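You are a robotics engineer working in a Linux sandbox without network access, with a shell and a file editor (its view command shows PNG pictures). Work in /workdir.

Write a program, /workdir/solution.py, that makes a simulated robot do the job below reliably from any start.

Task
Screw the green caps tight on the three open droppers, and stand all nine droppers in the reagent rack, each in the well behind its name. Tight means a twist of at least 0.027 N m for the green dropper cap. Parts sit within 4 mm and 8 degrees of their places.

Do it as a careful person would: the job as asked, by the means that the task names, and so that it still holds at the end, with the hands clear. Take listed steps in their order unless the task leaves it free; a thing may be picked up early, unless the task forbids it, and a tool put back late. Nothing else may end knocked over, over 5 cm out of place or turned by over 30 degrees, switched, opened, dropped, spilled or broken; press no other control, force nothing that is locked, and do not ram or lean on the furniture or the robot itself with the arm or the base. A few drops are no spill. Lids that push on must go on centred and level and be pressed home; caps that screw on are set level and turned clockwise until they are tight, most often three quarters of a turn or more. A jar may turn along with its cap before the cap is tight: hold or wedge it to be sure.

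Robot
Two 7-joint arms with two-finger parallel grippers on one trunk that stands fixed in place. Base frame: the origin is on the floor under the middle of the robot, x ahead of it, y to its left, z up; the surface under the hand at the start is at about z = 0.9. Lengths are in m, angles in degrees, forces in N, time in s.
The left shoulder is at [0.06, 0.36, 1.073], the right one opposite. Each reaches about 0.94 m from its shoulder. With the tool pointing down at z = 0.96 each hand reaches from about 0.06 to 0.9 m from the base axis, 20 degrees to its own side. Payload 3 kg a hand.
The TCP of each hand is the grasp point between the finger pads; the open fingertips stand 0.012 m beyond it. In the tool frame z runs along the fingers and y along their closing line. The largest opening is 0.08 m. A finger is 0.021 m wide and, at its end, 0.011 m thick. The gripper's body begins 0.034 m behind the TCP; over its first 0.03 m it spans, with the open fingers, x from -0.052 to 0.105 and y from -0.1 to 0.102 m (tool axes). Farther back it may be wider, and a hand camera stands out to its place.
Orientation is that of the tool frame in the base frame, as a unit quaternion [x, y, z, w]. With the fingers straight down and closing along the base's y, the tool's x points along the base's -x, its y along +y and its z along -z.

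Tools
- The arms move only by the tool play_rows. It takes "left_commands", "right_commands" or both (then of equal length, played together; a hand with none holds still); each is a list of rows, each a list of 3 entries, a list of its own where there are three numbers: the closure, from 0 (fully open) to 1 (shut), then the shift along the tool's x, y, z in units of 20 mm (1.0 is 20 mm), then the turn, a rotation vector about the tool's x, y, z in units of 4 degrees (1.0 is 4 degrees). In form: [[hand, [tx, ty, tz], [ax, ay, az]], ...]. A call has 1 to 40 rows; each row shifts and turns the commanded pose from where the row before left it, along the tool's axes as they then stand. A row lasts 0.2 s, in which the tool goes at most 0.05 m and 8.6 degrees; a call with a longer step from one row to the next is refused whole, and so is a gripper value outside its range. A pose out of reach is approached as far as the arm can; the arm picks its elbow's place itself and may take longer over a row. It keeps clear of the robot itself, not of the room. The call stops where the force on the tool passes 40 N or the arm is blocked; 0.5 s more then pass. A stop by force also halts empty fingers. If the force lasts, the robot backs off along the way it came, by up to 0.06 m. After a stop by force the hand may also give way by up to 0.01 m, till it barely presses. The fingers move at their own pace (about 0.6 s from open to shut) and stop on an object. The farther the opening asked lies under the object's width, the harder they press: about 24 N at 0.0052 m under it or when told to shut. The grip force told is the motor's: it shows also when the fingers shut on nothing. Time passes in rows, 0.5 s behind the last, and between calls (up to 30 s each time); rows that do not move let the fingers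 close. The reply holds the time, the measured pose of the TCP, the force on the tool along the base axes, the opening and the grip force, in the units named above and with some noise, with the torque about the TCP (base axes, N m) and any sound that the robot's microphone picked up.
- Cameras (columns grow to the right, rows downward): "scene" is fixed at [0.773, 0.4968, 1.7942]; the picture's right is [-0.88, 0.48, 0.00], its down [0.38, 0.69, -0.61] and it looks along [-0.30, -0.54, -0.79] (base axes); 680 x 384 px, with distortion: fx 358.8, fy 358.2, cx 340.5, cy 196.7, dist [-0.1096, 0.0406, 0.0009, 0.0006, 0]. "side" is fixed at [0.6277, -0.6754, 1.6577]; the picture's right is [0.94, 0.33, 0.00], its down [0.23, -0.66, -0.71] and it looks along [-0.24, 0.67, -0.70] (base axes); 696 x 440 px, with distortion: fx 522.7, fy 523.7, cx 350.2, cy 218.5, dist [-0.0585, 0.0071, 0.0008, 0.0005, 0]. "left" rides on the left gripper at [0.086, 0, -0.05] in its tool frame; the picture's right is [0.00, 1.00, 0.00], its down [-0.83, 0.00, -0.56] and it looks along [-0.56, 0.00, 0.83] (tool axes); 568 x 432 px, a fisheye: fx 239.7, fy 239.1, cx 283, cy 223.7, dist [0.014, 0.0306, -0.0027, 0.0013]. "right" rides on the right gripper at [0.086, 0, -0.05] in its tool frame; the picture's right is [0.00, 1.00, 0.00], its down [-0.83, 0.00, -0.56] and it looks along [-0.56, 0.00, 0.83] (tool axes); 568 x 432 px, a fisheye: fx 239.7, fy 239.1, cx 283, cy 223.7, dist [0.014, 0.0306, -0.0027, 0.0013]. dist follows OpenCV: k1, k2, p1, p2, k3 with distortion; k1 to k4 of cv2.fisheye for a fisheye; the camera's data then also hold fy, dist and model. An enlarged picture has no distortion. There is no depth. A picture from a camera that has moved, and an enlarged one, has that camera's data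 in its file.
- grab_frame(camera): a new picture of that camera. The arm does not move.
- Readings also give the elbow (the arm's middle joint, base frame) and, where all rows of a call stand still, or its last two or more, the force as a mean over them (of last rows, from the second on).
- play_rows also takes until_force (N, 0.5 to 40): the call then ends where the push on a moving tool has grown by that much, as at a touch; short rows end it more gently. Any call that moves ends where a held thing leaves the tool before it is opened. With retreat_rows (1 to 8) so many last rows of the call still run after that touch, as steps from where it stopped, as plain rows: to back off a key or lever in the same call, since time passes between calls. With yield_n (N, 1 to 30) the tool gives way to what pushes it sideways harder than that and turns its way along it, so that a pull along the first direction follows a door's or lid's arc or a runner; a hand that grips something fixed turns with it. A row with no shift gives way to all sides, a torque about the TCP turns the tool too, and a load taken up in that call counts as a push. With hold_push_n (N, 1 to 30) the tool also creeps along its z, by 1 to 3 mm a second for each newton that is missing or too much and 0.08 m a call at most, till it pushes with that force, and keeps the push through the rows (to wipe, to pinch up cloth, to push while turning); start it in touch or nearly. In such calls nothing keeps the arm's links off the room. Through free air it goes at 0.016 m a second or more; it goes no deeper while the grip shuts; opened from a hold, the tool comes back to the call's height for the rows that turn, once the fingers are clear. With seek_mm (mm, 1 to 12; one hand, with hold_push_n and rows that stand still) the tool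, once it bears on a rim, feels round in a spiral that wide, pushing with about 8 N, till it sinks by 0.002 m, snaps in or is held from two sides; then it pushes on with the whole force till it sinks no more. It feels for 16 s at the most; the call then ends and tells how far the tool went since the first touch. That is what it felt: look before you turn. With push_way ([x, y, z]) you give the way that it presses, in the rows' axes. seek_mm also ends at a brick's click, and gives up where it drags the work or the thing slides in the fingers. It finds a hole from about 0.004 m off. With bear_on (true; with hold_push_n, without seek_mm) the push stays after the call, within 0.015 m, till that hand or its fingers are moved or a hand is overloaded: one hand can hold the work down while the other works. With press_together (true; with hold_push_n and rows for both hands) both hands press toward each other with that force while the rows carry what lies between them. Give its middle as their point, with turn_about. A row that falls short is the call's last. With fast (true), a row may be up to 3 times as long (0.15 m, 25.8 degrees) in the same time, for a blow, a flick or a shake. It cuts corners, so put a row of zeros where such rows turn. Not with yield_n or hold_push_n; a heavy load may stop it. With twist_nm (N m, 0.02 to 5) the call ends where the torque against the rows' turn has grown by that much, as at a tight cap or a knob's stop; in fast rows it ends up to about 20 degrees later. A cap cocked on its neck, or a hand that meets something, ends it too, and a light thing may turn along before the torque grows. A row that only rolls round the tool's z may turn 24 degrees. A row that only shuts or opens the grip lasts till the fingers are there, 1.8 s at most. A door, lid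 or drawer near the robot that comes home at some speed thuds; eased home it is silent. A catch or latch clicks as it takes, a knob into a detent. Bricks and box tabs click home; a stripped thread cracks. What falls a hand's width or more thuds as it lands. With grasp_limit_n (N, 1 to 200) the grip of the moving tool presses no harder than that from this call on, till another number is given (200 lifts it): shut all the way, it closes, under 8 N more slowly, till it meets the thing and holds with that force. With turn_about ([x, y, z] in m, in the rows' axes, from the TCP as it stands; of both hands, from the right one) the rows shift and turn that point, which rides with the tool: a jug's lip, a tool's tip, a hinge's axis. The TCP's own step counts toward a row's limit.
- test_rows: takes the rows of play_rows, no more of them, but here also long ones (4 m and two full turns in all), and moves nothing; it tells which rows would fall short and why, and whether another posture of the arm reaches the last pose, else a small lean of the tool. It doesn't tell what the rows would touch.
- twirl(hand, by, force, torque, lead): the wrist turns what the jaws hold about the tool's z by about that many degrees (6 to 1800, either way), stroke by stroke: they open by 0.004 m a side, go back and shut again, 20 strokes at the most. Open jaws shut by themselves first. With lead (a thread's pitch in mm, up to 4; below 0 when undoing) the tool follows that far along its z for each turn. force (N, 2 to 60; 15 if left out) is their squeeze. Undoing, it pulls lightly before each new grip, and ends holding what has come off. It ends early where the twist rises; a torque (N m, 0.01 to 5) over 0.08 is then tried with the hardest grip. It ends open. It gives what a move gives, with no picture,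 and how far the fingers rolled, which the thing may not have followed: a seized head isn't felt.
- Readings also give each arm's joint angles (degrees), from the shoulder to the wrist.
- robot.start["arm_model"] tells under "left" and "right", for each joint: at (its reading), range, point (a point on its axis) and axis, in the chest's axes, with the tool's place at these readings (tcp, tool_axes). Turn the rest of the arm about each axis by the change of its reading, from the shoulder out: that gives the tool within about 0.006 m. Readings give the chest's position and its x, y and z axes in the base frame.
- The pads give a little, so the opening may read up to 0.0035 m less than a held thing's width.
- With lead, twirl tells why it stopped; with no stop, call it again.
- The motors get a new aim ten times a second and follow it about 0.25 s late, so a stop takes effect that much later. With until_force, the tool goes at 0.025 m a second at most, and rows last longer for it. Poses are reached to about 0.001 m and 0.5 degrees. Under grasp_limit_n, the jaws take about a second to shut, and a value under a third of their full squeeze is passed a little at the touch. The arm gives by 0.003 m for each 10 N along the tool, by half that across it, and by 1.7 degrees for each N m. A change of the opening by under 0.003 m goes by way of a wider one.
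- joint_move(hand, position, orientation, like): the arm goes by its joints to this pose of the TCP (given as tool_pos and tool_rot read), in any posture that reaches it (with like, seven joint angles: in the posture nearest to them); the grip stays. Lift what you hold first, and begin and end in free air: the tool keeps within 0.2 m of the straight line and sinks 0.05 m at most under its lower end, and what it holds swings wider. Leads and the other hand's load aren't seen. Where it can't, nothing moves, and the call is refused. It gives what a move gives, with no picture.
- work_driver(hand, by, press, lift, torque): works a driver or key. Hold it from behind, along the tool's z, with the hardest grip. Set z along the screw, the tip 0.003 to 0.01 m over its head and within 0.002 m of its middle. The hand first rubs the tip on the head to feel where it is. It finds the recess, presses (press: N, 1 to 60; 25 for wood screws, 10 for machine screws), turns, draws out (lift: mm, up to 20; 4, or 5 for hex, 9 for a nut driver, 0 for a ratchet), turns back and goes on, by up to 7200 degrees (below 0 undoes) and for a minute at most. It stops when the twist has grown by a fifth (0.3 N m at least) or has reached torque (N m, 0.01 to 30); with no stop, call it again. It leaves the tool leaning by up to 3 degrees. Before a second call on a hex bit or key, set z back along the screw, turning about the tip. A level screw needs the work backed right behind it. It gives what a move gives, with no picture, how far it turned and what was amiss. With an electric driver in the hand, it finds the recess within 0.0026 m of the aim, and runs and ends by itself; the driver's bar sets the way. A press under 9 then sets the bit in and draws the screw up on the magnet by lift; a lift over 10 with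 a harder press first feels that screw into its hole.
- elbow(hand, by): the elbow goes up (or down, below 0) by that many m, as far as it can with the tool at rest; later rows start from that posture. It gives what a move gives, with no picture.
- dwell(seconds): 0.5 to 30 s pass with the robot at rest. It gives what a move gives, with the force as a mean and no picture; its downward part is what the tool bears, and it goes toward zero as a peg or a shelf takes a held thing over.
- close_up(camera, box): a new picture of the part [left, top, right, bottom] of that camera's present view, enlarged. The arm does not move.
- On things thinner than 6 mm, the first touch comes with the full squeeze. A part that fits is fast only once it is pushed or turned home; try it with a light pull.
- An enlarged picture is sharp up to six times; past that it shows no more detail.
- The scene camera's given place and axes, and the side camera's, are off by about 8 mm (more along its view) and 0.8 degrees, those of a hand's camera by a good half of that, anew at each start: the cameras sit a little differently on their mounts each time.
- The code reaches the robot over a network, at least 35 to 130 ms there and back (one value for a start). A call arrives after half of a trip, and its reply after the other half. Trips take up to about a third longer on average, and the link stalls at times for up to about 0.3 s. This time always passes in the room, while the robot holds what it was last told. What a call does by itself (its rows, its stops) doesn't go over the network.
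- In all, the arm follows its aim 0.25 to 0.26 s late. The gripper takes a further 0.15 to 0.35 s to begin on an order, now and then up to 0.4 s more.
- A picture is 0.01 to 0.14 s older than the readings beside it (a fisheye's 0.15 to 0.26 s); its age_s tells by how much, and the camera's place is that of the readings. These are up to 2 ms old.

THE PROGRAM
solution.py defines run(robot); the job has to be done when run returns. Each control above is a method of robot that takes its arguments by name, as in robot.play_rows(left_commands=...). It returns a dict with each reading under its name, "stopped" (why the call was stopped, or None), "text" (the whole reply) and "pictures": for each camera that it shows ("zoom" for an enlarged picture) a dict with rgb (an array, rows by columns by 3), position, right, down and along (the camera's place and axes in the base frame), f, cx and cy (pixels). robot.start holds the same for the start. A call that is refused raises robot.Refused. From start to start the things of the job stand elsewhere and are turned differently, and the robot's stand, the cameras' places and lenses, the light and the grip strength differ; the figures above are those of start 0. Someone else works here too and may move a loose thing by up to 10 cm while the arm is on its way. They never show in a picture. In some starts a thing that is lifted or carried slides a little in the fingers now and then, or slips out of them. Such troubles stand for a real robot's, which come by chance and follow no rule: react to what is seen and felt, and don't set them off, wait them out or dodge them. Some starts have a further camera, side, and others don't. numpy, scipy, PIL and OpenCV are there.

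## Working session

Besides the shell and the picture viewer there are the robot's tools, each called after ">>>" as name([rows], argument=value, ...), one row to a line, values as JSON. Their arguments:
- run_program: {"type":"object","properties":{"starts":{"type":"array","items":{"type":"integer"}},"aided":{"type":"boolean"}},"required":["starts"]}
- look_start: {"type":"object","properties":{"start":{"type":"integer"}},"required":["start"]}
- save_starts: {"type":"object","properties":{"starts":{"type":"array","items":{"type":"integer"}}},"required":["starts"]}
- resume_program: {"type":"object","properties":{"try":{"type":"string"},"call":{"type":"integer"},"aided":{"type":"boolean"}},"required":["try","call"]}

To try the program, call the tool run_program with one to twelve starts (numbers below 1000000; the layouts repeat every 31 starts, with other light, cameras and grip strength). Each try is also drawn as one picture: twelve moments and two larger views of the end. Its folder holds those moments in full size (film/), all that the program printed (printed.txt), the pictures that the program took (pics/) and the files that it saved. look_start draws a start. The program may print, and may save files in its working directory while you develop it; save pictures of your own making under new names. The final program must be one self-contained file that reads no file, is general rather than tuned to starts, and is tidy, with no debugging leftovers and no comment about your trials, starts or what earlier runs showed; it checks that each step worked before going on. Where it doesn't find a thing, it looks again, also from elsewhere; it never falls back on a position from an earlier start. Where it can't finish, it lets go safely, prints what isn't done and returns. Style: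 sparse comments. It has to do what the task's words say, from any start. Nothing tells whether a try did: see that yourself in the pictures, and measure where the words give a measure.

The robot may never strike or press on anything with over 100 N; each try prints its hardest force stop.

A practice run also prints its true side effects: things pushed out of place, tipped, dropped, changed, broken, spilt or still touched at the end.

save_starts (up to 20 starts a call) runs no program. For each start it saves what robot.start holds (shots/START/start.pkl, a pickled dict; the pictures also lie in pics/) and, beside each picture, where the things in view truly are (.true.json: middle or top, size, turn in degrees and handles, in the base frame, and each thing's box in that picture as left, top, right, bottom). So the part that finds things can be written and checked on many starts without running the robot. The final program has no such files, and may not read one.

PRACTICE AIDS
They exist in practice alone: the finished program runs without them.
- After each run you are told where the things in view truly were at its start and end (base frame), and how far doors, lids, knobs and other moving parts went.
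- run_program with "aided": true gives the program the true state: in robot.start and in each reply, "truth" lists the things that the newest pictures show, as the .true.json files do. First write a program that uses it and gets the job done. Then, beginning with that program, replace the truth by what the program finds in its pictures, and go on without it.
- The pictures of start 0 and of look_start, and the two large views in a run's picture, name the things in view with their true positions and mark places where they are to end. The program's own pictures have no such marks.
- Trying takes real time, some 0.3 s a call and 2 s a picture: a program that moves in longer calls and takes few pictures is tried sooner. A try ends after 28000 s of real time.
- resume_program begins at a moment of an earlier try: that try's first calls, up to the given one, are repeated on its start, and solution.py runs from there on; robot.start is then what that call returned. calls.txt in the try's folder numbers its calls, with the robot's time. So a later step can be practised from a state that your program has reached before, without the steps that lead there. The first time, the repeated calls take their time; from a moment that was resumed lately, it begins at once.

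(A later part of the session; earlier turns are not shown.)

```bash
cd /workdir; ls; ls src dev tmp; cat src/p0_head.py src/p1_view.py src/p2_calib.py
```

```text
dev
pics
runs
shots
solution.py
src
start0
tmp
dev:
base.py
e1.py
e2.py
e3.py
e4.py
e5.py
e6.py
e7.py
lib.py
mk.py
mont.py
t1.py
t10.py
t11.py
t12.py
t13.py
t14.py
t15.py
t16.py
t2.py
t3.py
t4.py
t4a.py
t5.py
t6.py
t7.py
t8.py
t9.py

src:
p0_head.py
p1_view.py
p2_calib.py
p3_fit.py
p5_arm.py

tmp:
_sol.py
a.jpg
a.png
b.png
m.jpg
m0.jpg
m12.jpg
m13.pkl
m16.jpg
m20.jpg
m24.jpg
m28.jpg
m4.jpg
m8.jpg
mean1.png
mean3.png
mont.py
mounts.pkl
ov.py
ov2.py
prof.pkl
zooms.pkl
"""Caps the three open droppers and stands all nine in the reagent rack."""
import cv2
import numpy as np
from scipy import ndimage
from scipy.optimize import least_squares, linear_sum_assignment
from scipy.spatial.transform import Rotation

HANDS = ('left', 'right')
TABLE = 0.9
UP = np.array([0.0, 0.0, 1.0])


def unit(v):
    return v / np.linalg.norm(v, axis=-1, keepdims=True)


def at(xy, z):
    return np.array([xy[0], xy[1], z], float)


def heading(degrees):
    return np.array([np.cos(np.radians(degrees)), np.sin(np.radians(degrees))])


def bearing(v):
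    return np.degrees(np.arctan2(v[1], v[0]))


def wrap(degrees):
    return (degrees + 180.0) % 360.0 - 180.0


def grid(low, high, step):
    xs, ys = (np.arange(a, b + step / 2, step) for a, b in zip(low, high))
    return np.stack(np.meshgrid(xs, ys, indexing='ij'), -1)


def lifted(xy, z):
    return np.concatenate([xy, np.broadcast_to(z, xy.shape[:-1])[..., None]], -1)


def grey(rgb):
    return rgb.astype(np.float32).mean(-1)


class View:
    """A hand camera's picture. `mount` corrects its given pose: own shift, own turn, base-frame offset."""

    def __init__(self, picture, mount=np.zeros(9)):
        self.picture = picture
        self.rgb = np.asarray(picture['rgb'])
        self.focal = np.array([picture['f'], picture.get('fy', picture['f'])])
        self.centre = np.array([picture['cx'], picture['cy']]) - 0.5
        self.fisheye = picture['dist'] if picture.get('model') == 'fisheye' else None
        self.place(mount)

    def place(self, mount):
        given = np.array([self.picture[k] for k in ('right', 'down', 'along')], float).T
        given = Rotation.from_matrix(given).as_matrix()
        self.eye = self.picture['position'] + given @ mount[:3] - mount[6:]
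        self.axes = given @ Rotation.from_rotvec(mount[3:6]).as_matrix()

    def _bend(self, angle):
        k, a2 = self.fisheye, angle * angle
        return angle * (1 + a2 * (k[0] + a2 * (k[1] + a2 * (k[2] + a2 * k[3]))))

    def project(self, points):
        local = (np.asarray(points, float) - self.eye) @ self.axes
        if self.fisheye is None:
            return local[..., :2] / np.maximum(local[..., 2:], 1e-6) * self.focal + self.centre
        radius = np.linalg.norm(local[..., :2], axis=-1, keepdims=True) + 1e-12
        angle = np.minimum(np.arctan2(radius, local[..., 2:]), 1.6)
        return local[..., :2] / radius * self._bend(angle) * self.focal + self.centre

    def rays(self, pixels):
        flat = (np.asarray(pixels, float) - self.centre) / self.focal
        if self.fisheye is None:
            return unit(lifted(flat, 1.0)) @ self.axes.T
        radius = np.linalg.norm(flat, axis=-1) + 1e-12
        table = np.linspace(0, 1.6, 800)
        angle = np.interp(radius, self._bend(table), table)
        return lifted(flat * (np.sin(angle) / radius)[..., None], np.cos(angle)) @ self.axes.T

    def on_level(self, pixels, z):
        rays = self.rays(pixels)
        return self.eye + rays * (z - self.eye[2]) / rays[..., 2:]

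    def sample(self, image, points):
        pixels = self.project(points).astype(np.float32)
        shape = pixels.shape[:-1]
        count = int(np.prod(shape))
        padded = np.zeros((-(-count // 512) * 512, 2), np.float32)
        padded[:count] = pixels.reshape(-1, 2)
        values = cv2.remap(image, padded.reshape(-1, 512, 2), None, cv2.INTER_LINEAR)
        return values.reshape(len(padded), -1)[:count].reshape(shape + image.shape[2:])

    def shows(self, points):
        """Which points lie in the picture, clear of its rim and of the gripper."""
        pixels = self.project(points)
        flat = (pixels - self.centre) / self.focal
        inside = ((pixels > 2) & (pixels < np.array(self.rgb.shape[1::-1]) - 3)).all(-1)
        if self.fisheye is None:
            return inside & ((np.asarray(points) - self.eye) @ self.axes[:, 2] > 0)
        return inside & (np.linalg.norm(flat, axis=-1) < 1.13) & (flat[..., 1] < 0.25)


AREA = (np.array([0.22, -0.60]), np.array([1.0, 0.62]))


def band_pass(image, fine, coarse):
    return cv2.GaussianBlur(image, (0, 0), fine) - cv2.GaussianBlur(image, (0, 0), coarse)


def peak_offset(scores, index):
    """Sub-cell place of a maximum."""
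    place = np.array(index, float)
    for axis, step in enumerate(np.eye(scores.ndim, dtype=int)):
        if 0 < index[axis] < scores.shape[axis] - 1:
            low, mid, high = (scores[tuple(index + k * step)] for k in (-1, 0, 1))
            if 2 * mid - low - high > 1e-9:
                place[axis] += (high - low) / (2 * (2 * mid - low - high))
    return place


def summit(scores):
    return np.array(np.unravel_index(np.argmax(scores), scores.shape))


def counter_matches(views, search):
    """Pixels of two views that show the same spot of the counter's pattern."""
    cells = lifted(grid(*AREA, 0.001), TABLE)
    half, plans = 16, []
    for view in views:
        seen = view.shows(cells) & (np.linalg.norm(cells[..., :2] - view.eye[:2], axis=-1) < 0.27)
        size = 2 * (half + search) + 1
        seen = cv2.erode(seen.astype(np.uint8), np.ones((size, size), np.uint8), borderValue=0)
        pattern = band_pass(np.log(view.sample(grey(view.rgb), cells) + 10), 0.8, 2.5)
        plans.append((np.clip(pattern, -0.08, 0.08), seen[::30, ::30] > 0))
    matches = []
    for a, (first, seen_a) in enumerate(plans):
        for b, (second, seen_b) in enumerate(plans[:a]):
            spots, wide = [], half + search
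            for i, j in np.argwhere(seen_a & seen_b) * 30:
                scores = cv2.matchTemplate(second[i - wide:i + wide + 1, j - wide:j + wide + 1],
                                           first[i - half:i + half + 1, j - half:j + half + 1],
                                           cv2.TM_CCOEFF_NORMED)
                best = summit(scores)
                if scores.max() > 0.45 and (scores > 0.7 * scores.max()).sum() < 16 and max(abs(best - search)) < search:
                    spots.append([cells[i, j], cells[i, j] + at(peak_offset(scores, best) - search, 0) * 0.001])
            if spots:
                spots = np.array(spots)
                matches.append((views[a], views[a].project(spots[:, 0]), views[b], views[b].project(spots[:, 1])))
    return matches


def calibrate(views, tools):
    """Finds how the camera really sits, so that its views of the counter agree. `tools` are the tool's poses."""
    terms = np.vstack([np.hstack([np.eye(3)[:, :2], axes]) for _, axes in tools])
    offsets = np.concatenate([view.picture['position'] - tool[0] for view, tool in zip(views, tools)])
    offset = at(np.linalg.lstsq(terms, offsets, rcond=None)[0], 0)
    mount = np.zeros(6)

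    def misfit(trial):
        for view in views:
            view.place(np.r_[trial, offset])
        gaps = [(a.on_level(p, TABLE) - b.on_level(q, TABLE))[:, :2].ravel() for a, p, b, q in matches]
        return np.concatenate(gaps + [trial * np.repeat([0.03, 0.01], 3)]) * 1000

    for search in (24, 4):
        matches = counter_matches(views, search)
        if sum(len(match[1]) for match in matches) < 30:
            return None
        for scale in (2.0, 0.3):
            mount = least_squares(misfit, mount, loss='cauchy', f_scale=scale, x_scale=0.005).x
        gaps = misfit(mount)
    print('DBG calib', len(gaps) // 2, np.median(abs(gaps)).round(3), (mount * np.repeat([1000, 57.3], 3)).round(2))
    return np.r_[mount, offset] if np.median(abs(gaps)) < 0.6 else None
```

```bash
cd /workdir; cat src/p3_fit.py src/p5_arm.py; cat dev/lib.py dev/mk.py
```

```text
def outline(view, shape, base, axis):
    """Short strokes along the edges that a round thing shows to the view."""
    to_eye = view.eye - base
    height = to_eye @ axis
    distance = np.linalg.norm(to_eye - height * axis)
    front = (to_eye - height * axis) / distance
    along = np.linspace(0, 1, 12)
    strokes = []
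    for kind, *numbers in shape:
        if kind == 'side':
            r0, h0, r1, h1 = numbers
            radii, heights = r0 + (r1 - r0) * along, h0 + (h1 - h0) * along
            angles = np.arccos(np.clip((radii + (r1 - r0) / (h1 - h0) * (height - heights)) / distance, -1, 1))
            strokes += [(radii, heights, angles), (radii, heights, -angles)]
        else:
            middle = 0 if kind == 'near' else np.pi
            strokes += [(numbers[0] + 0 * along, numbers[1] + 0 * along, middle + 0.75 * (along + part))
                        for part in (-1.5, -0.5, 0.5)]
    radii, heights, angles = (np.array(part)[..., None] for part in zip(*strokes))
    return base + heights * axis + radii * (np.cos(angles) * front + np.sin(angles) * np.cross(axis, front))


def slopes(view, blur):
    image = cv2.GaussianBlur(np.log(view.rgb.astype(np.float32) + 20), (0, 0), blur)
    return [cv2.Sobel(image, cv2.CV_32F, *order) * (blur * 0.31) for order in ((1, 0), (0, 1))]


def edge_strength(view, gradients, strokes, moved):
    """How sharply the picture changes across each of the moved strokes."""
    tangents = unit(np.gradient(view.project(strokes), axis=-2))
    across = (view.sample(gradients[0], moved) * tangents[..., 1:] - view.sample(gradients[1], moved) * tangents[..., :1])
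    return np.linalg.norm(across.mean(-2), axis=-1)


def fit(views, shape, base, axis=UP, shifts=(), tilts=()):
    """Moves a shape onto the edges in the pictures, by the given shifts and tilts at most."""
    freedoms = np.array([[*shift, 0, 0, 0] for shift in shifts] + [[0, 0, 0, *tilt] for tilt in tilts])
    middle = np.mean([stroke[2] for stroke in shape])
    spans = np.linalg.norm(freedoms[:, :3], axis=1) + 0.02 * np.linalg.norm(freedoms[:, 3:], axis=1)
    step = 0.0007 if len(freedoms) < 3 else 0.0011
    counts = np.ceil(spans / step).astype(int)
    freedoms = freedoms / counts[:, None]
    for stage in range(4):
        trials = np.stack(np.meshgrid(*[np.arange(-n, n + 1) for n in counts]), -1).reshape(-1, len(counts)) @ freedoms
        pivot, strengths = base + middle * axis, []
        for view in views:
            strokes = outline(view, shape, base, axis)
            moved = strokes + trials[:, None, None, :3] + np.cross(trials[:, None, None, 3:], strokes - pivot)
            blur = max(1.0, 0.55 * step * view.focal[0] / np.linalg.norm(pivot - view.eye))
            strengths.append(edge_strength(view, slopes(view, blur), strokes, moved))
        scores = np.sqrt(np.concatenate(strengths, 1)).mean(1)
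        best = trials[np.argmax(scores)]
        axis = Rotation.from_rotvec(best[3:]).apply(axis)
        base = pivot + best[:3] - middle * axis
        freedoms, step, counts = freedoms / 2.2, step / 2.2, np.full(len(counts), 3 if len(counts) < 4 else 2)
    return base, axis, scores.max()


class Trouble(Exception):
    """A step did not work out; the robot makes safe and looks again."""


def attitude(yaw, pitch):
    """Tool axes: the camera lies opposite `yaw`, and the fingers lean toward it by `pitch`."""
    return (Rotation.from_euler('ZY', [yaw, -pitch], degrees=True) * Rotation.from_quat([0, 1, 0, 0])).as_matrix()


def ease(count):
    steps = np.minimum(np.minimum(np.arange(1, count + 1), np.arange(count, 0, -1)) - 0.5, 2)
    return np.cumsum(steps) / steps.sum()


class Arm:
    REACH, WRIST, FLANGE, OPENING = 0.706, 0.088, 0.207, 0.08

    def __init__(self, link, hand):
        self.link, self.hand = link, hand
        self.side = 1 if hand == 'left' else -1
        self.shoulder = np.add(link.reading['chest position'], link.robot.start['arm_model'][hand]['point'][0])
        self.mount = np.zeros(9)
        self.closure = 0.0

    def read(self, name):
        return self.link.reading[f'{self.hand}_{name}']

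    @property
    def position(self):
        return np.array(self.read('tool_pos'), float)

    @property
    def axes(self):
        return Rotation.from_quat(self.read('tool_rot')).as_matrix()

    @property
    def yaw(self):
        return bearing(self.axes[:, 1]) - 90

    @property
    def pitch(self):
        return np.degrees(np.arctan2(self.axes[:2, 2] @ heading(self.yaw), -self.axes[2, 2]))

    @property
    def width(self):
        return self.read('gripper_width')

    def roll(self, position, yaw):
        """The wrist's turn, counted through the range that it has."""
        middle = -45 * self.side
        return middle + wrap(yaw - bearing(position[:2] - self.shoulder[:2]) - middle)

    def yaw_for(self, position, roll):
        return bearing(position[:2] - self.shoulder[:2]) + roll

    def slack(self, position, yaw, pitch=0.0):
        """By how many metres the pose is within reach."""
        axes = attitude(yaw, pitch)
        back = (self.shoulder - position) @ axes + [0, 0, self.FLANGE]
        span = np.hypot(back[2], np.hypot(*back[:2]) - self.WRIST)
        turns = (bearing(back), self.roll(position, yaw))
        return min(self.REACH - span, *((150 - abs(wrap(turn + 45 * self.side))) * 0.001 for turn in turns))

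    def path(self, position, yaw, pitch, shares):
        start, here = self.position, (self.roll(self.position, self.yaw), self.pitch)
        there = (self.roll(position, yaw), pitch)
        for share in shares:
            point = start + share * (position - start)
            roll, lean = np.add(here, share * np.subtract(there, here))
            yield point, attitude(self.yaw_for(point, roll), lean)

    def rows_needed(self, position, yaw, pitch, step, turn):
        swing = abs(self.roll(position, yaw) - self.roll(self.position, self.yaw))
        swing += abs(wrap(self.yaw_for(position, 0) - self.yaw_for(self.position, 0)))
        return max(np.linalg.norm(position - self.position) / step, np.hypot(swing, pitch - self.pitch) / turn)

    def rows(self, poses):
        rows, point, axes = [], self.position, self.axes
        for next_point, next_axes in poses:
            turn = Rotation.from_matrix(axes.T @ next_axes).as_rotvec(degrees=True)
            rows.append(self.row((next_point - point) @ axes, turn))
            point, axes = next_point, next_axes
        return rows

    def row(self, shift=(0, 0, 0), turn=(0, 0, 0)):
        return [self.closure, [float(v) / 0.02 for v in shift], [float(v) / 4 for v in turn]]

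    def play(self, rows, **options):
        return self.link.call('play_rows', **{self.hand + '_commands': rows}, **options)

    def shift(self, offset, step=0.02, **options):
        """A straight move that keeps the tool's axes; tells why it was stopped, if it was."""
        count = int(np.ceil(np.linalg.norm(offset) / step - 1e-9)) or 1
        return self.play([self.row(np.asarray(offset) @ self.axes / count)] * count + [self.row()], **options)['stopped']

    def open_to(self, width):
        self.closure = float(np.clip(1 - width / self.OPENING, 0, 1))
        self.play([self.row()])

    def view(self):
        return View(self.link.call('grab_frame', camera=self.hand)['pictures'][self.hand], self.mount)

    def eye(self):
        """Where the camera points now, without taking a picture."""
        picture = dict(self.link.robot.start['pictures'][self.hand])
        start = self.link.robot.start
        turn = self.axes @ Rotation.from_quat(start[self.hand + '_tool_rot']).as_matrix().T
        picture['position'] = self.position + turn @ np.subtract(picture['position'], start[self.hand + '_tool_pos'])
        picture.update({name: turn @ picture[name] for name in ('right', 'down', 'along')})
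        return View(picture, self.mount)

    def zoom(self, point, radius):
        """An enlarged picture of a ball round the point."""
        eye = self.eye()
        half = max(eye.focal[0] * radius / np.linalg.norm(point - eye.eye), 36)
        size = np.array(eye.rgb.shape[1::-1])
        middle = np.clip(eye.project(point), half, size - half)
        box = [int(v) for v in (*(middle - half), *(middle + half))]
        return View(self.link.call('close_up', camera=self.hand, box=box)['pictures']['zoom'], self.mount)


class Link:
    """The robot's controls and its latest readings."""

    def __init__(self, robot):
        self.robot, self.reading = robot, robot.start
        self.arms = [Arm(self, hand) for hand in HANDS]

    def call(self, name, **arguments):
        try:
            reply = getattr(self.robot, name)(**arguments)
        except self.robot.Refused as refusal:
            raise Trouble(f'{name} was refused: {refusal}') from None
        if 'left_tool_pos' in reply:
            self.reading = reply
        return reply

    def move(self, goals, step=0.06, turn=15.0):
        """Free moves of one or both arms, {arm: (position, yaw, pitch)}."""
        count = int(np.ceil(max(arm.rows_needed(*goal, step, turn) for arm, goal in goals.items()))) + 2
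        rows = {arm.hand + '_commands': arm.rows(arm.path(*goal, ease(count))) + [arm.row()] * 2
                for arm, goal in goals.items()}
        for first in range(0, count, 38):
            last = first + (40 if first + 38 >= count else 38)
            reply = self.call('play_rows', fast=True, **{name: part[first:last] for name, part in rows.items()})
            if reply['stopped']:
                raise Trouble(f'a move was stopped: {reply["stopped"]}')
import glob, json, os, sys, pickle, time
import numpy as np, cv2
from PIL import Image
def build(parts=None):
    files = sorted(glob.glob('/workdir/src/p*.py'))
    if parts: files = [f for f in files if os.path.basename(f)[:2] in parts]
    return ''.join(open(f).read() for f in files)
def load(parts=None):
    import types
    m = types.ModuleType('sol'); sys.modules['sol'] = m
    src = build(parts); open('/workdir/tmp/_sol.py', 'w').write(src)
    exec(compile(src, '/workdir/tmp/_sol.py', 'exec'), m.__dict__)
    return m
def pic(path):
    d = json.load(open(path.replace('.png', '.json')))
    d['rgb'] = np.array(Image.open(path).convert('RGB'))
    return d
def save(name, rgb, scale=1):
    rgb = np.clip(rgb, 0, 255).astype(np.uint8)
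    if scale != 1: rgb = cv2.resize(rgb, None, fx=scale, fy=scale, interpolation=cv2.INTER_NEAREST if scale >= 2 else cv2.INTER_AREA)
    Image.fromarray(rgb).save(name)
def survey(S, st):
    run = '011' if st in (1, 3, 12, 15) else '012'
    M = pickle.load(open('/workdir/tmp/mounts.pkl', 'rb'))
    V = [S.View(pic(f), M[st, h]) for h in S.HANDS for f in sorted(glob.glob(f'/workdir/runs/{run}_start{st}/pics/*_{h}.png'))[1:]]
    T = json.load(open(f'/workdir/runs/{run}_start{st}/truth.json'))
    return V, T
SETS = (0, 1, 3, 5, 9, 12, 15, 18, 22, 27)
import sys
sys.path.insert(0,'/workdir/dev')
from lib import build
parts=sys.argv[1].split(',') if sys.argv[1]!='all' else None
src=build(parts)
for f in sys.argv[2:]: src+='\n\n'+open(f).read()
open('/workdir/solution.py','w').write(src)
compile(src,'solution.py','exec')
```

```bash
cd /workdir; cat dev/t6.py; echo ------; cat dev/e7.py; echo -----; cat solution.py | tail -120
```

```text
from lib import *
S = load()
import warnings; warnings.simplefilter('ignore')
from scipy import ndimage
st=int(sys.argv[1])
V,T=survey(S,st)
t0=time.time()
CELL=0.002
G=S.lifted(S.grid(*S.AREA,CELL),0.9)
def blur(a,s): return cv2.GaussianBlur(a.astype(np.float32),(0,0),s)
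def wblur(a,w,s):
    k=4
    sm=lambda x: cv2.resize(blur(cv2.resize(x.astype(np.float32),None,fx=1/k,fy=1/k,interpolation=cv2.INTER_AREA),s/k),a.shape[1::-1])
    return sm(np.nan_to_num(a)*w[...,None])/(sm(w)[...,None]+1e-4)
O=[]
for v in V:
    seen=v.shows(G)&(np.linalg.norm(G[...,:2]-v.eye[:2],axis=-1)<0.55)
    c=blur(np.log(v.sample(blur(v.rgb,0.5),G)+8),0.8); c[~seen]=np.nan; O.append(c)
O=np.array(O)
for o in O: o-=np.nanmedian(o.reshape(-1,3),0)
for it in range(2):
    med=np.nanmedian(O,0)
    for o in O:
        d=o-med
        o-=np.nanmedian(d.reshape(-1,3),0)
        d=o-med
        o-=wblur(d,np.abs(d).max(-1)<0.15,20)
med=np.nanmedian(O,0)
med0=med-np.nanmedian(med.reshape(-1,3),0)
D=O-med
dist=np.abs(D.mean(-1))+2*np.abs(D-D.mean(-1,keepdims=True)).max(-1)
known=~np.isnan(dist)
F=np.array([blur(np.nan_to_num(np.minimum(d,0.4)),0.7) for d in dist])
agree=((F<0.07)&known).sum(0)/np.maximum(known.sum(0),1)
chroma=np.abs(med0-med0.mean(-1,keepdims=True)).max(-1)
ground=(chroma<0.12)&(med0.mean(-1)>-0.45)&(agree>0.35)&(known.sum(0)>=3)
ground=ndimage.binary_opening(ground,iterations=2)
free=(F<0.08)&known&ground
fg=np.clip((F-0.05)/0.1,0,1); fg[:,~ground]=1
print(time.time()-t0)
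def level(maps,z):
    out=0
    for v,m in zip(V,maps):
        k=(v.eye[2]-0.9)/(v.eye[2]-z); e=(v.eye[:2]-S.AREA[0])/CELL
        A=np.array([[k,0,e[1]*(1-k)],[0,k,e[0]*(1-k)]])
        out=out+cv2.warpAffine(m,A,m.shape[::-1],flags=cv2.INTER_LINEAR|cv2.WARP_INVERSE_MAP)
    return out
zs=np.arange(0.905,1.15,0.005)
fr=[f.astype(np.float32) for f in free]; kn=[k.astype(np.float32) for k in known]
fgm=[(f*k).astype(np.float32) for f,k in zip(fg,known)]
NF=np.array([level(fr,z) for z in zs]); NK=np.array([level(kn,z) for z in zs])
solid=NF<np.maximum(1.5,0.25*NK)
H=0.9+0.005*np.cumprod(solid,0).sum(0)
print(time.time()-t0)
occ=lambda z: level(fgm,z)/np.maximum(level(kn,z),1)
body=np.mean([occ(z) for z in (0.915,0.925,0.935,0.945,0.955)],0)
tip=occ(0.974)
f=lambda a:(np.repeat(a[...,None],3,-1)*255.)[::-1,::-1]
Hc=cv2.applyColorMap((np.clip((H-0.9)/0.2,0,1)*255).astype(np.uint8),cv2.COLORMAP_TURBO)[::-1,::-1,::-1]
save('/workdir/tmp/a.png',np.vstack([np.hstack([np.nan_to_num(np.exp(med0)*110)[::-1,::-1],f(agree),f(ground)]),np.hstack([Hc,f(body),f(tip)]),np.hstack([f(fg[4]*known[4]),f(fg[7]*known[7]),f(fg[10]*known[10])])]))
for t in T:
    if 'cap' not in t['name'] or 'green' in t['name']:
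        i,j=np.round((np.array(t['centre'][:2])-S.AREA[0])/CELL).astype(int); print(t['name'],t.get('foot_top_z'),H[i-4:i+5,j-4:j+5].max().round(3),body[i,j].round(2),tip[i,j].round(2))
------
import json, pickle, time
POSES = [(0.44, 0.08, 0, 0, 0.44, 0.36, 0, 0), (0.46, 0.38, 10, 0, 0.44, 0.08, 0, 0),
         (0.64, 0.42, 30, 0, 0.62, 0.08, 70, 10), (0.62, 0.08, 70, 0, 0.62, 0.38, 60, 0),
         (0.68, 0.08, -10, 0, 0.68, 0.36, -10, 0), (0.68, 0.36, -90, 0, 0.68, 0.08, -90, 0),
         (0.76, 0.32, -170, -10, 0.74, 0.06, -170, -15), (0.74, 0.06, -170, -15, 0.76, 0.32, -170, -10),
         (0.54, 0.18, -140, 0, 0.54, 0.28, -140, 0)]
def near(r, name, c):
    L = [t for t in r['truth'] if t['name'] == name]
    t = min(L, key=lambda t: np.linalg.norm(np.array(t['centre'][:2]) - c[:2])) if L else None
    return t and (t['centre'], t['tilt'], t['yaw'], t['foot_top_z'])
def run(robot):
    t0 = time.time()
    L = Link(robot); left, right = L.arms
    truth = {}; views = {a: [] for a in L.arms}; tools = {a: [] for a in L.arms}
    for lx, ly, lyaw, lp, rx, ry, ryaw, rp in POSES:
        L.move({left: (np.array([lx, ly, 1.17]), lyaw, lp), right: (np.array([rx, -ry, 1.17]), -ryaw, rp)})
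        for a in L.arms:
            r = L.call('grab_frame', camera=a.hand)
            views[a].append(View(r['pictures'][a.hand])); tools[a].append((a.position, a.axes))
            for t in r.get('truth', []): truth[(t['name'], tuple(t['centre']))] = t
    T = list(truth.values()); json.dump(T, open('truth.json', 'w'))
    for a in L.arms: a.mount = calibrate(views[a], tools[a])
    L.move({left: (np.array([0.42, 0.45, 1.2]), 0, 0), right: (np.array([0.42, -0.45, 1.2]), 0, 0)})
    D = [t for t in T if t['name'].endswith('dropper')]
    op = [t for t in D if t['name'].split()[0] == 'thiosulfate'][0]
    cl = min([t for t in D if t['name'].startswith('dpd')], key=lambda t: t['centre'][0])
    shots = []
    def keep(tag, a, t, v): shots.append((tag, a.hand, t, v.picture, a.mount, a.position, a.axes)); pickle.dump(shots, open('shots.pkl', 'wb'))
    for k, (yaw, z) in enumerate(((90, 1.005), (0, 1.005), (-90, 1.005), (-170, 1.005), (-130, 1.05), (-45, 1.05), (45, 1.05))):
        g = {left: (at(op['centre'], z), yaw, 0), right: (at(cl['centre'], z), -yaw, 0)}
        if k == 0: L.move({a: (at(p, 1.1), y, 0) for a, (p, y, _) in g.items()})
        L.move(g)
        if k in (1, 2):
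            for a, t in ((left, op), (right, cl)): keep('early', a, t, a.zoom(at(t['centre'], 0.942), 0.05))
        L.call('dwell', seconds=1.5)
        for a, t in ((left, op), (right, cl)):
            keep('orbit', a, t, a.zoom(at(t['centre'], 0.942), 0.05))
            if k < 2: keep('fish', a, t, a.view())
    c = np.array(cl['centre']); a = right
    a.open_to(0.04); L.move({a: (at(c, 1.0), 0, 0)}); a.shift(at(c, 0.977) - a.position); a.open_to(0)
    print('grip', a.width, a.position, near(L.reading, cl['name'], c))
    a.shift([0, 0, 0.11]); L.call('dwell', seconds=1)
    keep('held', a, cl, a.zoom(a.position - [0, 0, 0.03], 0.05)); print('held', a.position, near(L.reading, cl['name'], c))
    L.move({left: (at(left.position, 1.15), left.yaw, 0)})
    L.move({right: (np.array([0.42, -0.12, 1.1]), 0, 0), left: (np.array([0.42, 0.30, 1.15]), -90, 0)}, step=0.04)
    L.move({left: (np.array([0.42, 0.20, 1.16]), -90, 50)})
    for yaw in (0, 90):
        L.move({right: (np.array([0.42, -0.12, 1.1]), yaw, 0)}); L.call('dwell', seconds=1)
        keep('shape', left, (right.position, right.axes), left.zoom(right.position + [0, 0, 0.05], 0.14))
    L.move({left: (np.array([0.42, 0.40, 1.2]), 0, 0), right: (np.array([0.42, -0.12, 1.1]), 0, 0)})
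    rack = [t for t in T if 'rack' in t['name']]
    print('rack', rack, 'held', a.position, near(L.reading, cl['name'], a.position))
    c = np.array(op['centre']); a = left
    a.open_to(0.04); L.move({a: (at(c, 1.05), 0, 0)}); L.move({a: (at(c, 1.0), 0, 0)}); a.shift(at(c, 0.971) - a.position); a.open_to(0)
    print('grip', a.width, a.position, near(L.reading, op['name'], c))
    a.shift([0, 0, 0.11]); L.call('dwell', seconds=1)
    keep('held', a, op, a.zoom(a.position - [0, 0, 0.03], 0.05)); print('held', a.position, near(L.reading, op['name'], c))
    L.move({a: (np.array([0.42, 0.25, 1.08]), 0, 0)}, step=0.04); print('held', a.position, near(L.reading, op['name'], c))
    a.open_to(0.08); print(L.reading['text'][-300:].split('\n')[-2:]); L.call('dwell', seconds=10); a.view(); print('dropped', near(L.reading, op['name'], c))
    print('real', time.time() - t0, L.reading['time_s'], len(shots))
-----

    def shift(self, offset, step=0.02, **options):
        """A straight move that keeps the tool's axes; tells why it was stopped, if it was."""
        count = int(np.ceil(np.linalg.norm(offset) / step - 1e-9)) or 1
        return self.play([self.row(np.asarray(offset) @ self.axes / count)] * count + [self.row()], **options)['stopped']

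    def open_to(self, width):
        self.closure = float(np.clip(1 - width / self.OPENING, 0, 1))
        self.play([self.row()])

    def view(self):
        return View(self.link.call('grab_frame', camera=self.hand)['pictures'][self.hand], self.mount)

    def eye(self):
        """Where the camera points now, without taking a picture."""
        picture = dict(self.link.robot.start['pictures'][self.hand])
        start = self.link.robot.start
        turn = self.axes @ Rotation.from_quat(start[self.hand + '_tool_rot']).as_matrix().T
        picture['position'] = self.position + turn @ np.subtract(picture['position'], start[self.hand + '_tool_pos'])
        picture.update({name: turn @ picture[name] for name in ('right', 'down', 'along')})
        return View(picture, self.mount)

    def zoom(self, point, radius):
        """An enlarged picture of a ball round the point."""
        eye = self.eye()
        half = max(eye.focal[0] * radius / np.linalg.norm(point - eye.eye), 36)
        size = np.array(eye.rgb.shape[1::-1])
        middle = np.clip(eye.project(point), half, size - half)
        box = [int(v) for v in (*(middle - half), *(middle + half))]
        return View(self.link.call('close_up', camera=self.hand, box=box)['pictures']['zoom'], self.mount)


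class Link:
    """The robot's controls and its latest readings."""

    def __init__(self, robot):
        self.robot, self.reading = robot, robot.start
        self.arms = [Arm(self, hand) for hand in HANDS]

    def call(self, name, **arguments):
        try:
            reply = getattr(self.robot, name)(**arguments)
        except self.robot.Refused as refusal:
            raise Trouble(f'{name} was refused: {refusal}') from None
        if 'left_tool_pos' in reply:
            self.reading = reply
        return reply

    def move(self, goals, step=0.06, turn=15.0):
        """Free moves of one or both arms, {arm: (position, yaw, pitch)}."""
        count = int(np.ceil(max(arm.rows_needed(*goal, step, turn) for arm, goal in goals.items()))) + 2
        rows = {arm.hand + '_commands': arm.rows(arm.path(*goal, ease(count))) + [arm.row()] * 2
                for arm, goal in goals.items()}
        for first in range(0, count, 38):
            last = first + (40 if first + 38 >= count else 38)
            reply = self.call('play_rows', fast=True, **{name: part[first:last] for name, part in rows.items()})
            if reply['stopped']:
                raise Trouble(f'a move was stopped: {reply["stopped"]}')


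import json, pickle, time
POSES = [(0.44, 0.08, 0, 0, 0.44, 0.36, 0, 0), (0.46, 0.38, 10, 0, 0.44, 0.08, 0, 0),
         (0.64, 0.42, 30, 0, 0.62, 0.08, 70, 10), (0.62, 0.08, 70, 0, 0.62, 0.38, 60, 0),
         (0.68, 0.08, -10, 0, 0.68, 0.36, -10, 0), (0.68, 0.36, -90, 0, 0.68, 0.08, -90, 0),
         (0.76, 0.32, -170, -10, 0.74, 0.06, -170, -15), (0.74, 0.06, -170, -15, 0.76, 0.32, -170, -10),
         (0.54, 0.18, -140, 0, 0.54, 0.28, -140, 0)]
def near(r, name, c):
    L = [t for t in r['truth'] if t['name'] == name]
    t = min(L, key=lambda t: np.linalg.norm(np.array(t['centre'][:2]) - c[:2])) if L else None
    return t and (t['centre'], t['tilt'], t['yaw'], t['foot_top_z'])
def run(robot):
    t0 = time.time()
    L = Link(robot); left, right = L.arms
    truth = {}; views = {a: [] for a in L.arms}; tools = {a: [] for a in L.arms}
    for lx, ly, lyaw, lp, rx, ry, ryaw, rp in POSES:
        L.move({left: (np.array([lx, ly, 1.17]), lyaw, lp), right: (np.array([rx, -ry, 1.17]), -ryaw, rp)})
        for a in L.arms:
            r = L.call('grab_frame', camera=a.hand)
            views[a].append(View(r['pictures'][a.hand])); tools[a].append((a.position, a.axes))
            for t in r.get('truth', []): truth[(t['name'], tuple(t['centre']))] = t
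    T = list(truth.values()); json.dump(T, open('truth.json', 'w'))
    for a in L.arms: a.mount = calibrate(views[a], tools[a])
    L.move({left: (np.array([0.42, 0.45, 1.2]), 0, 0), right: (np.array([0.42, -0.45, 1.2]), 0, 0)})
    D = [t for t in T if t['name'].endswith('dropper')]
    op = [t for t in D if t['name'].split()[0] == 'thiosulfate'][0]
    cl = min([t for t in D if t['name'].startswith('dpd')], key=lambda t: t['centre'][0])
    shots = []
    def keep(tag, a, t, v): shots.append((tag, a.hand, t, v.picture, a.mount, a.position, a.axes)); pickle.dump(shots, open('shots.pkl', 'wb'))
    for k, (yaw, z) in enumerate(((90, 1.005), (0, 1.005), (-90, 1.005), (-170, 1.005), (-130, 1.05), (-45, 1.05), (45, 1.05))):
        g = {left: (at(op['centre'], z), yaw, 0), right: (at(cl['centre'], z), -yaw, 0)}
        if k == 0: L.move({a: (at(p, 1.1), y, 0) for a, (p, y, _) in g.items()})
        L.move(g)
        if k in (1, 2):
            for a, t in ((left, op), (right, cl)): keep('early', a, t, a.zoom(at(t['centre'], 0.942), 0.05))
        L.call('dwell', seconds=1.5)
        for a, t in ((left, op), (right, cl)):
            keep('orbit', a, t, a.zoom(at(t['centre'], 0.942), 0.05))
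            if k < 2: keep('fish', a, t, a.view())
    c = np.array(cl['centre']); a = right
    a.open_to(0.04); L.move({a: (at(c, 1.0), 0, 0)}); a.shift(at(c, 0.977) - a.position); a.open_to(0)
    print('grip', a.width, a.position, near(L.reading, cl['name'], c))
    a.shift([0, 0, 0.11]); L.call('dwell', seconds=1)
    keep('held', a, cl, a.zoom(a.position - [0, 0, 0.03], 0.05)); print('held', a.position, near(L.reading, cl['name'], c))
    L.move({left: (at(left.position, 1.15), left.yaw, 0)})
    L.move({right: (np.array([0.42, -0.12, 1.1]), 0, 0), left: (np.array([0.42, 0.30, 1.15]), -90, 0)}, step=0.04)
    L.move({left: (np.array([0.42, 0.20, 1.16]), -90, 50)})
    for yaw in (0, 90):
        L.move({right: (np.array([0.42, -0.12, 1.1]), yaw, 0)}); L.call('dwell', seconds=1)
        keep('shape', left, (right.position, right.axes), left.zoom(right.position + [0, 0, 0.05], 0.14))
    L.move({left: (np.array([0.42, 0.40, 1.2]), 0, 0), right: (np.array([0.42, -0.12, 1.1]), 0, 0)})
    rack = [t for t in T if 'rack' in t['name']]
    print('rack', rack, 'held', a.position, near(L.reading, cl['name'], a.position))
    c = np.array(op['centre']); a = left
    a.open_to(0.04); L.move({a: (at(c, 1.05), 0, 0)}); L.move({a: (at(c, 1.0), 0, 0)}); a.shift(at(c, 0.971) - a.position); a.open_to(0)
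    print('grip', a.width, a.position, near(L.reading, op['name'], c))
    a.shift([0, 0, 0.11]); L.call('dwell', seconds=1)
    keep('held', a, op, a.zoom(a.position - [0, 0, 0.03], 0.05)); print('held', a.position, near(L.reading, op['name'], c))
    L.move({a: (np.array([0.42, 0.25, 1.08]), 0, 0)}, step=0.04); print('held', a.position, near(L.reading, op['name'], c))
    a.open_to(0.08); print(L.reading['text'][-300:].split('\n')[-2:]); L.call('dwell', seconds=10); a.view(); print('dropped', near(L.reading, op['name'], c))
    print('real', time.time() - t0, L.reading['time_s'], len(shots))
```

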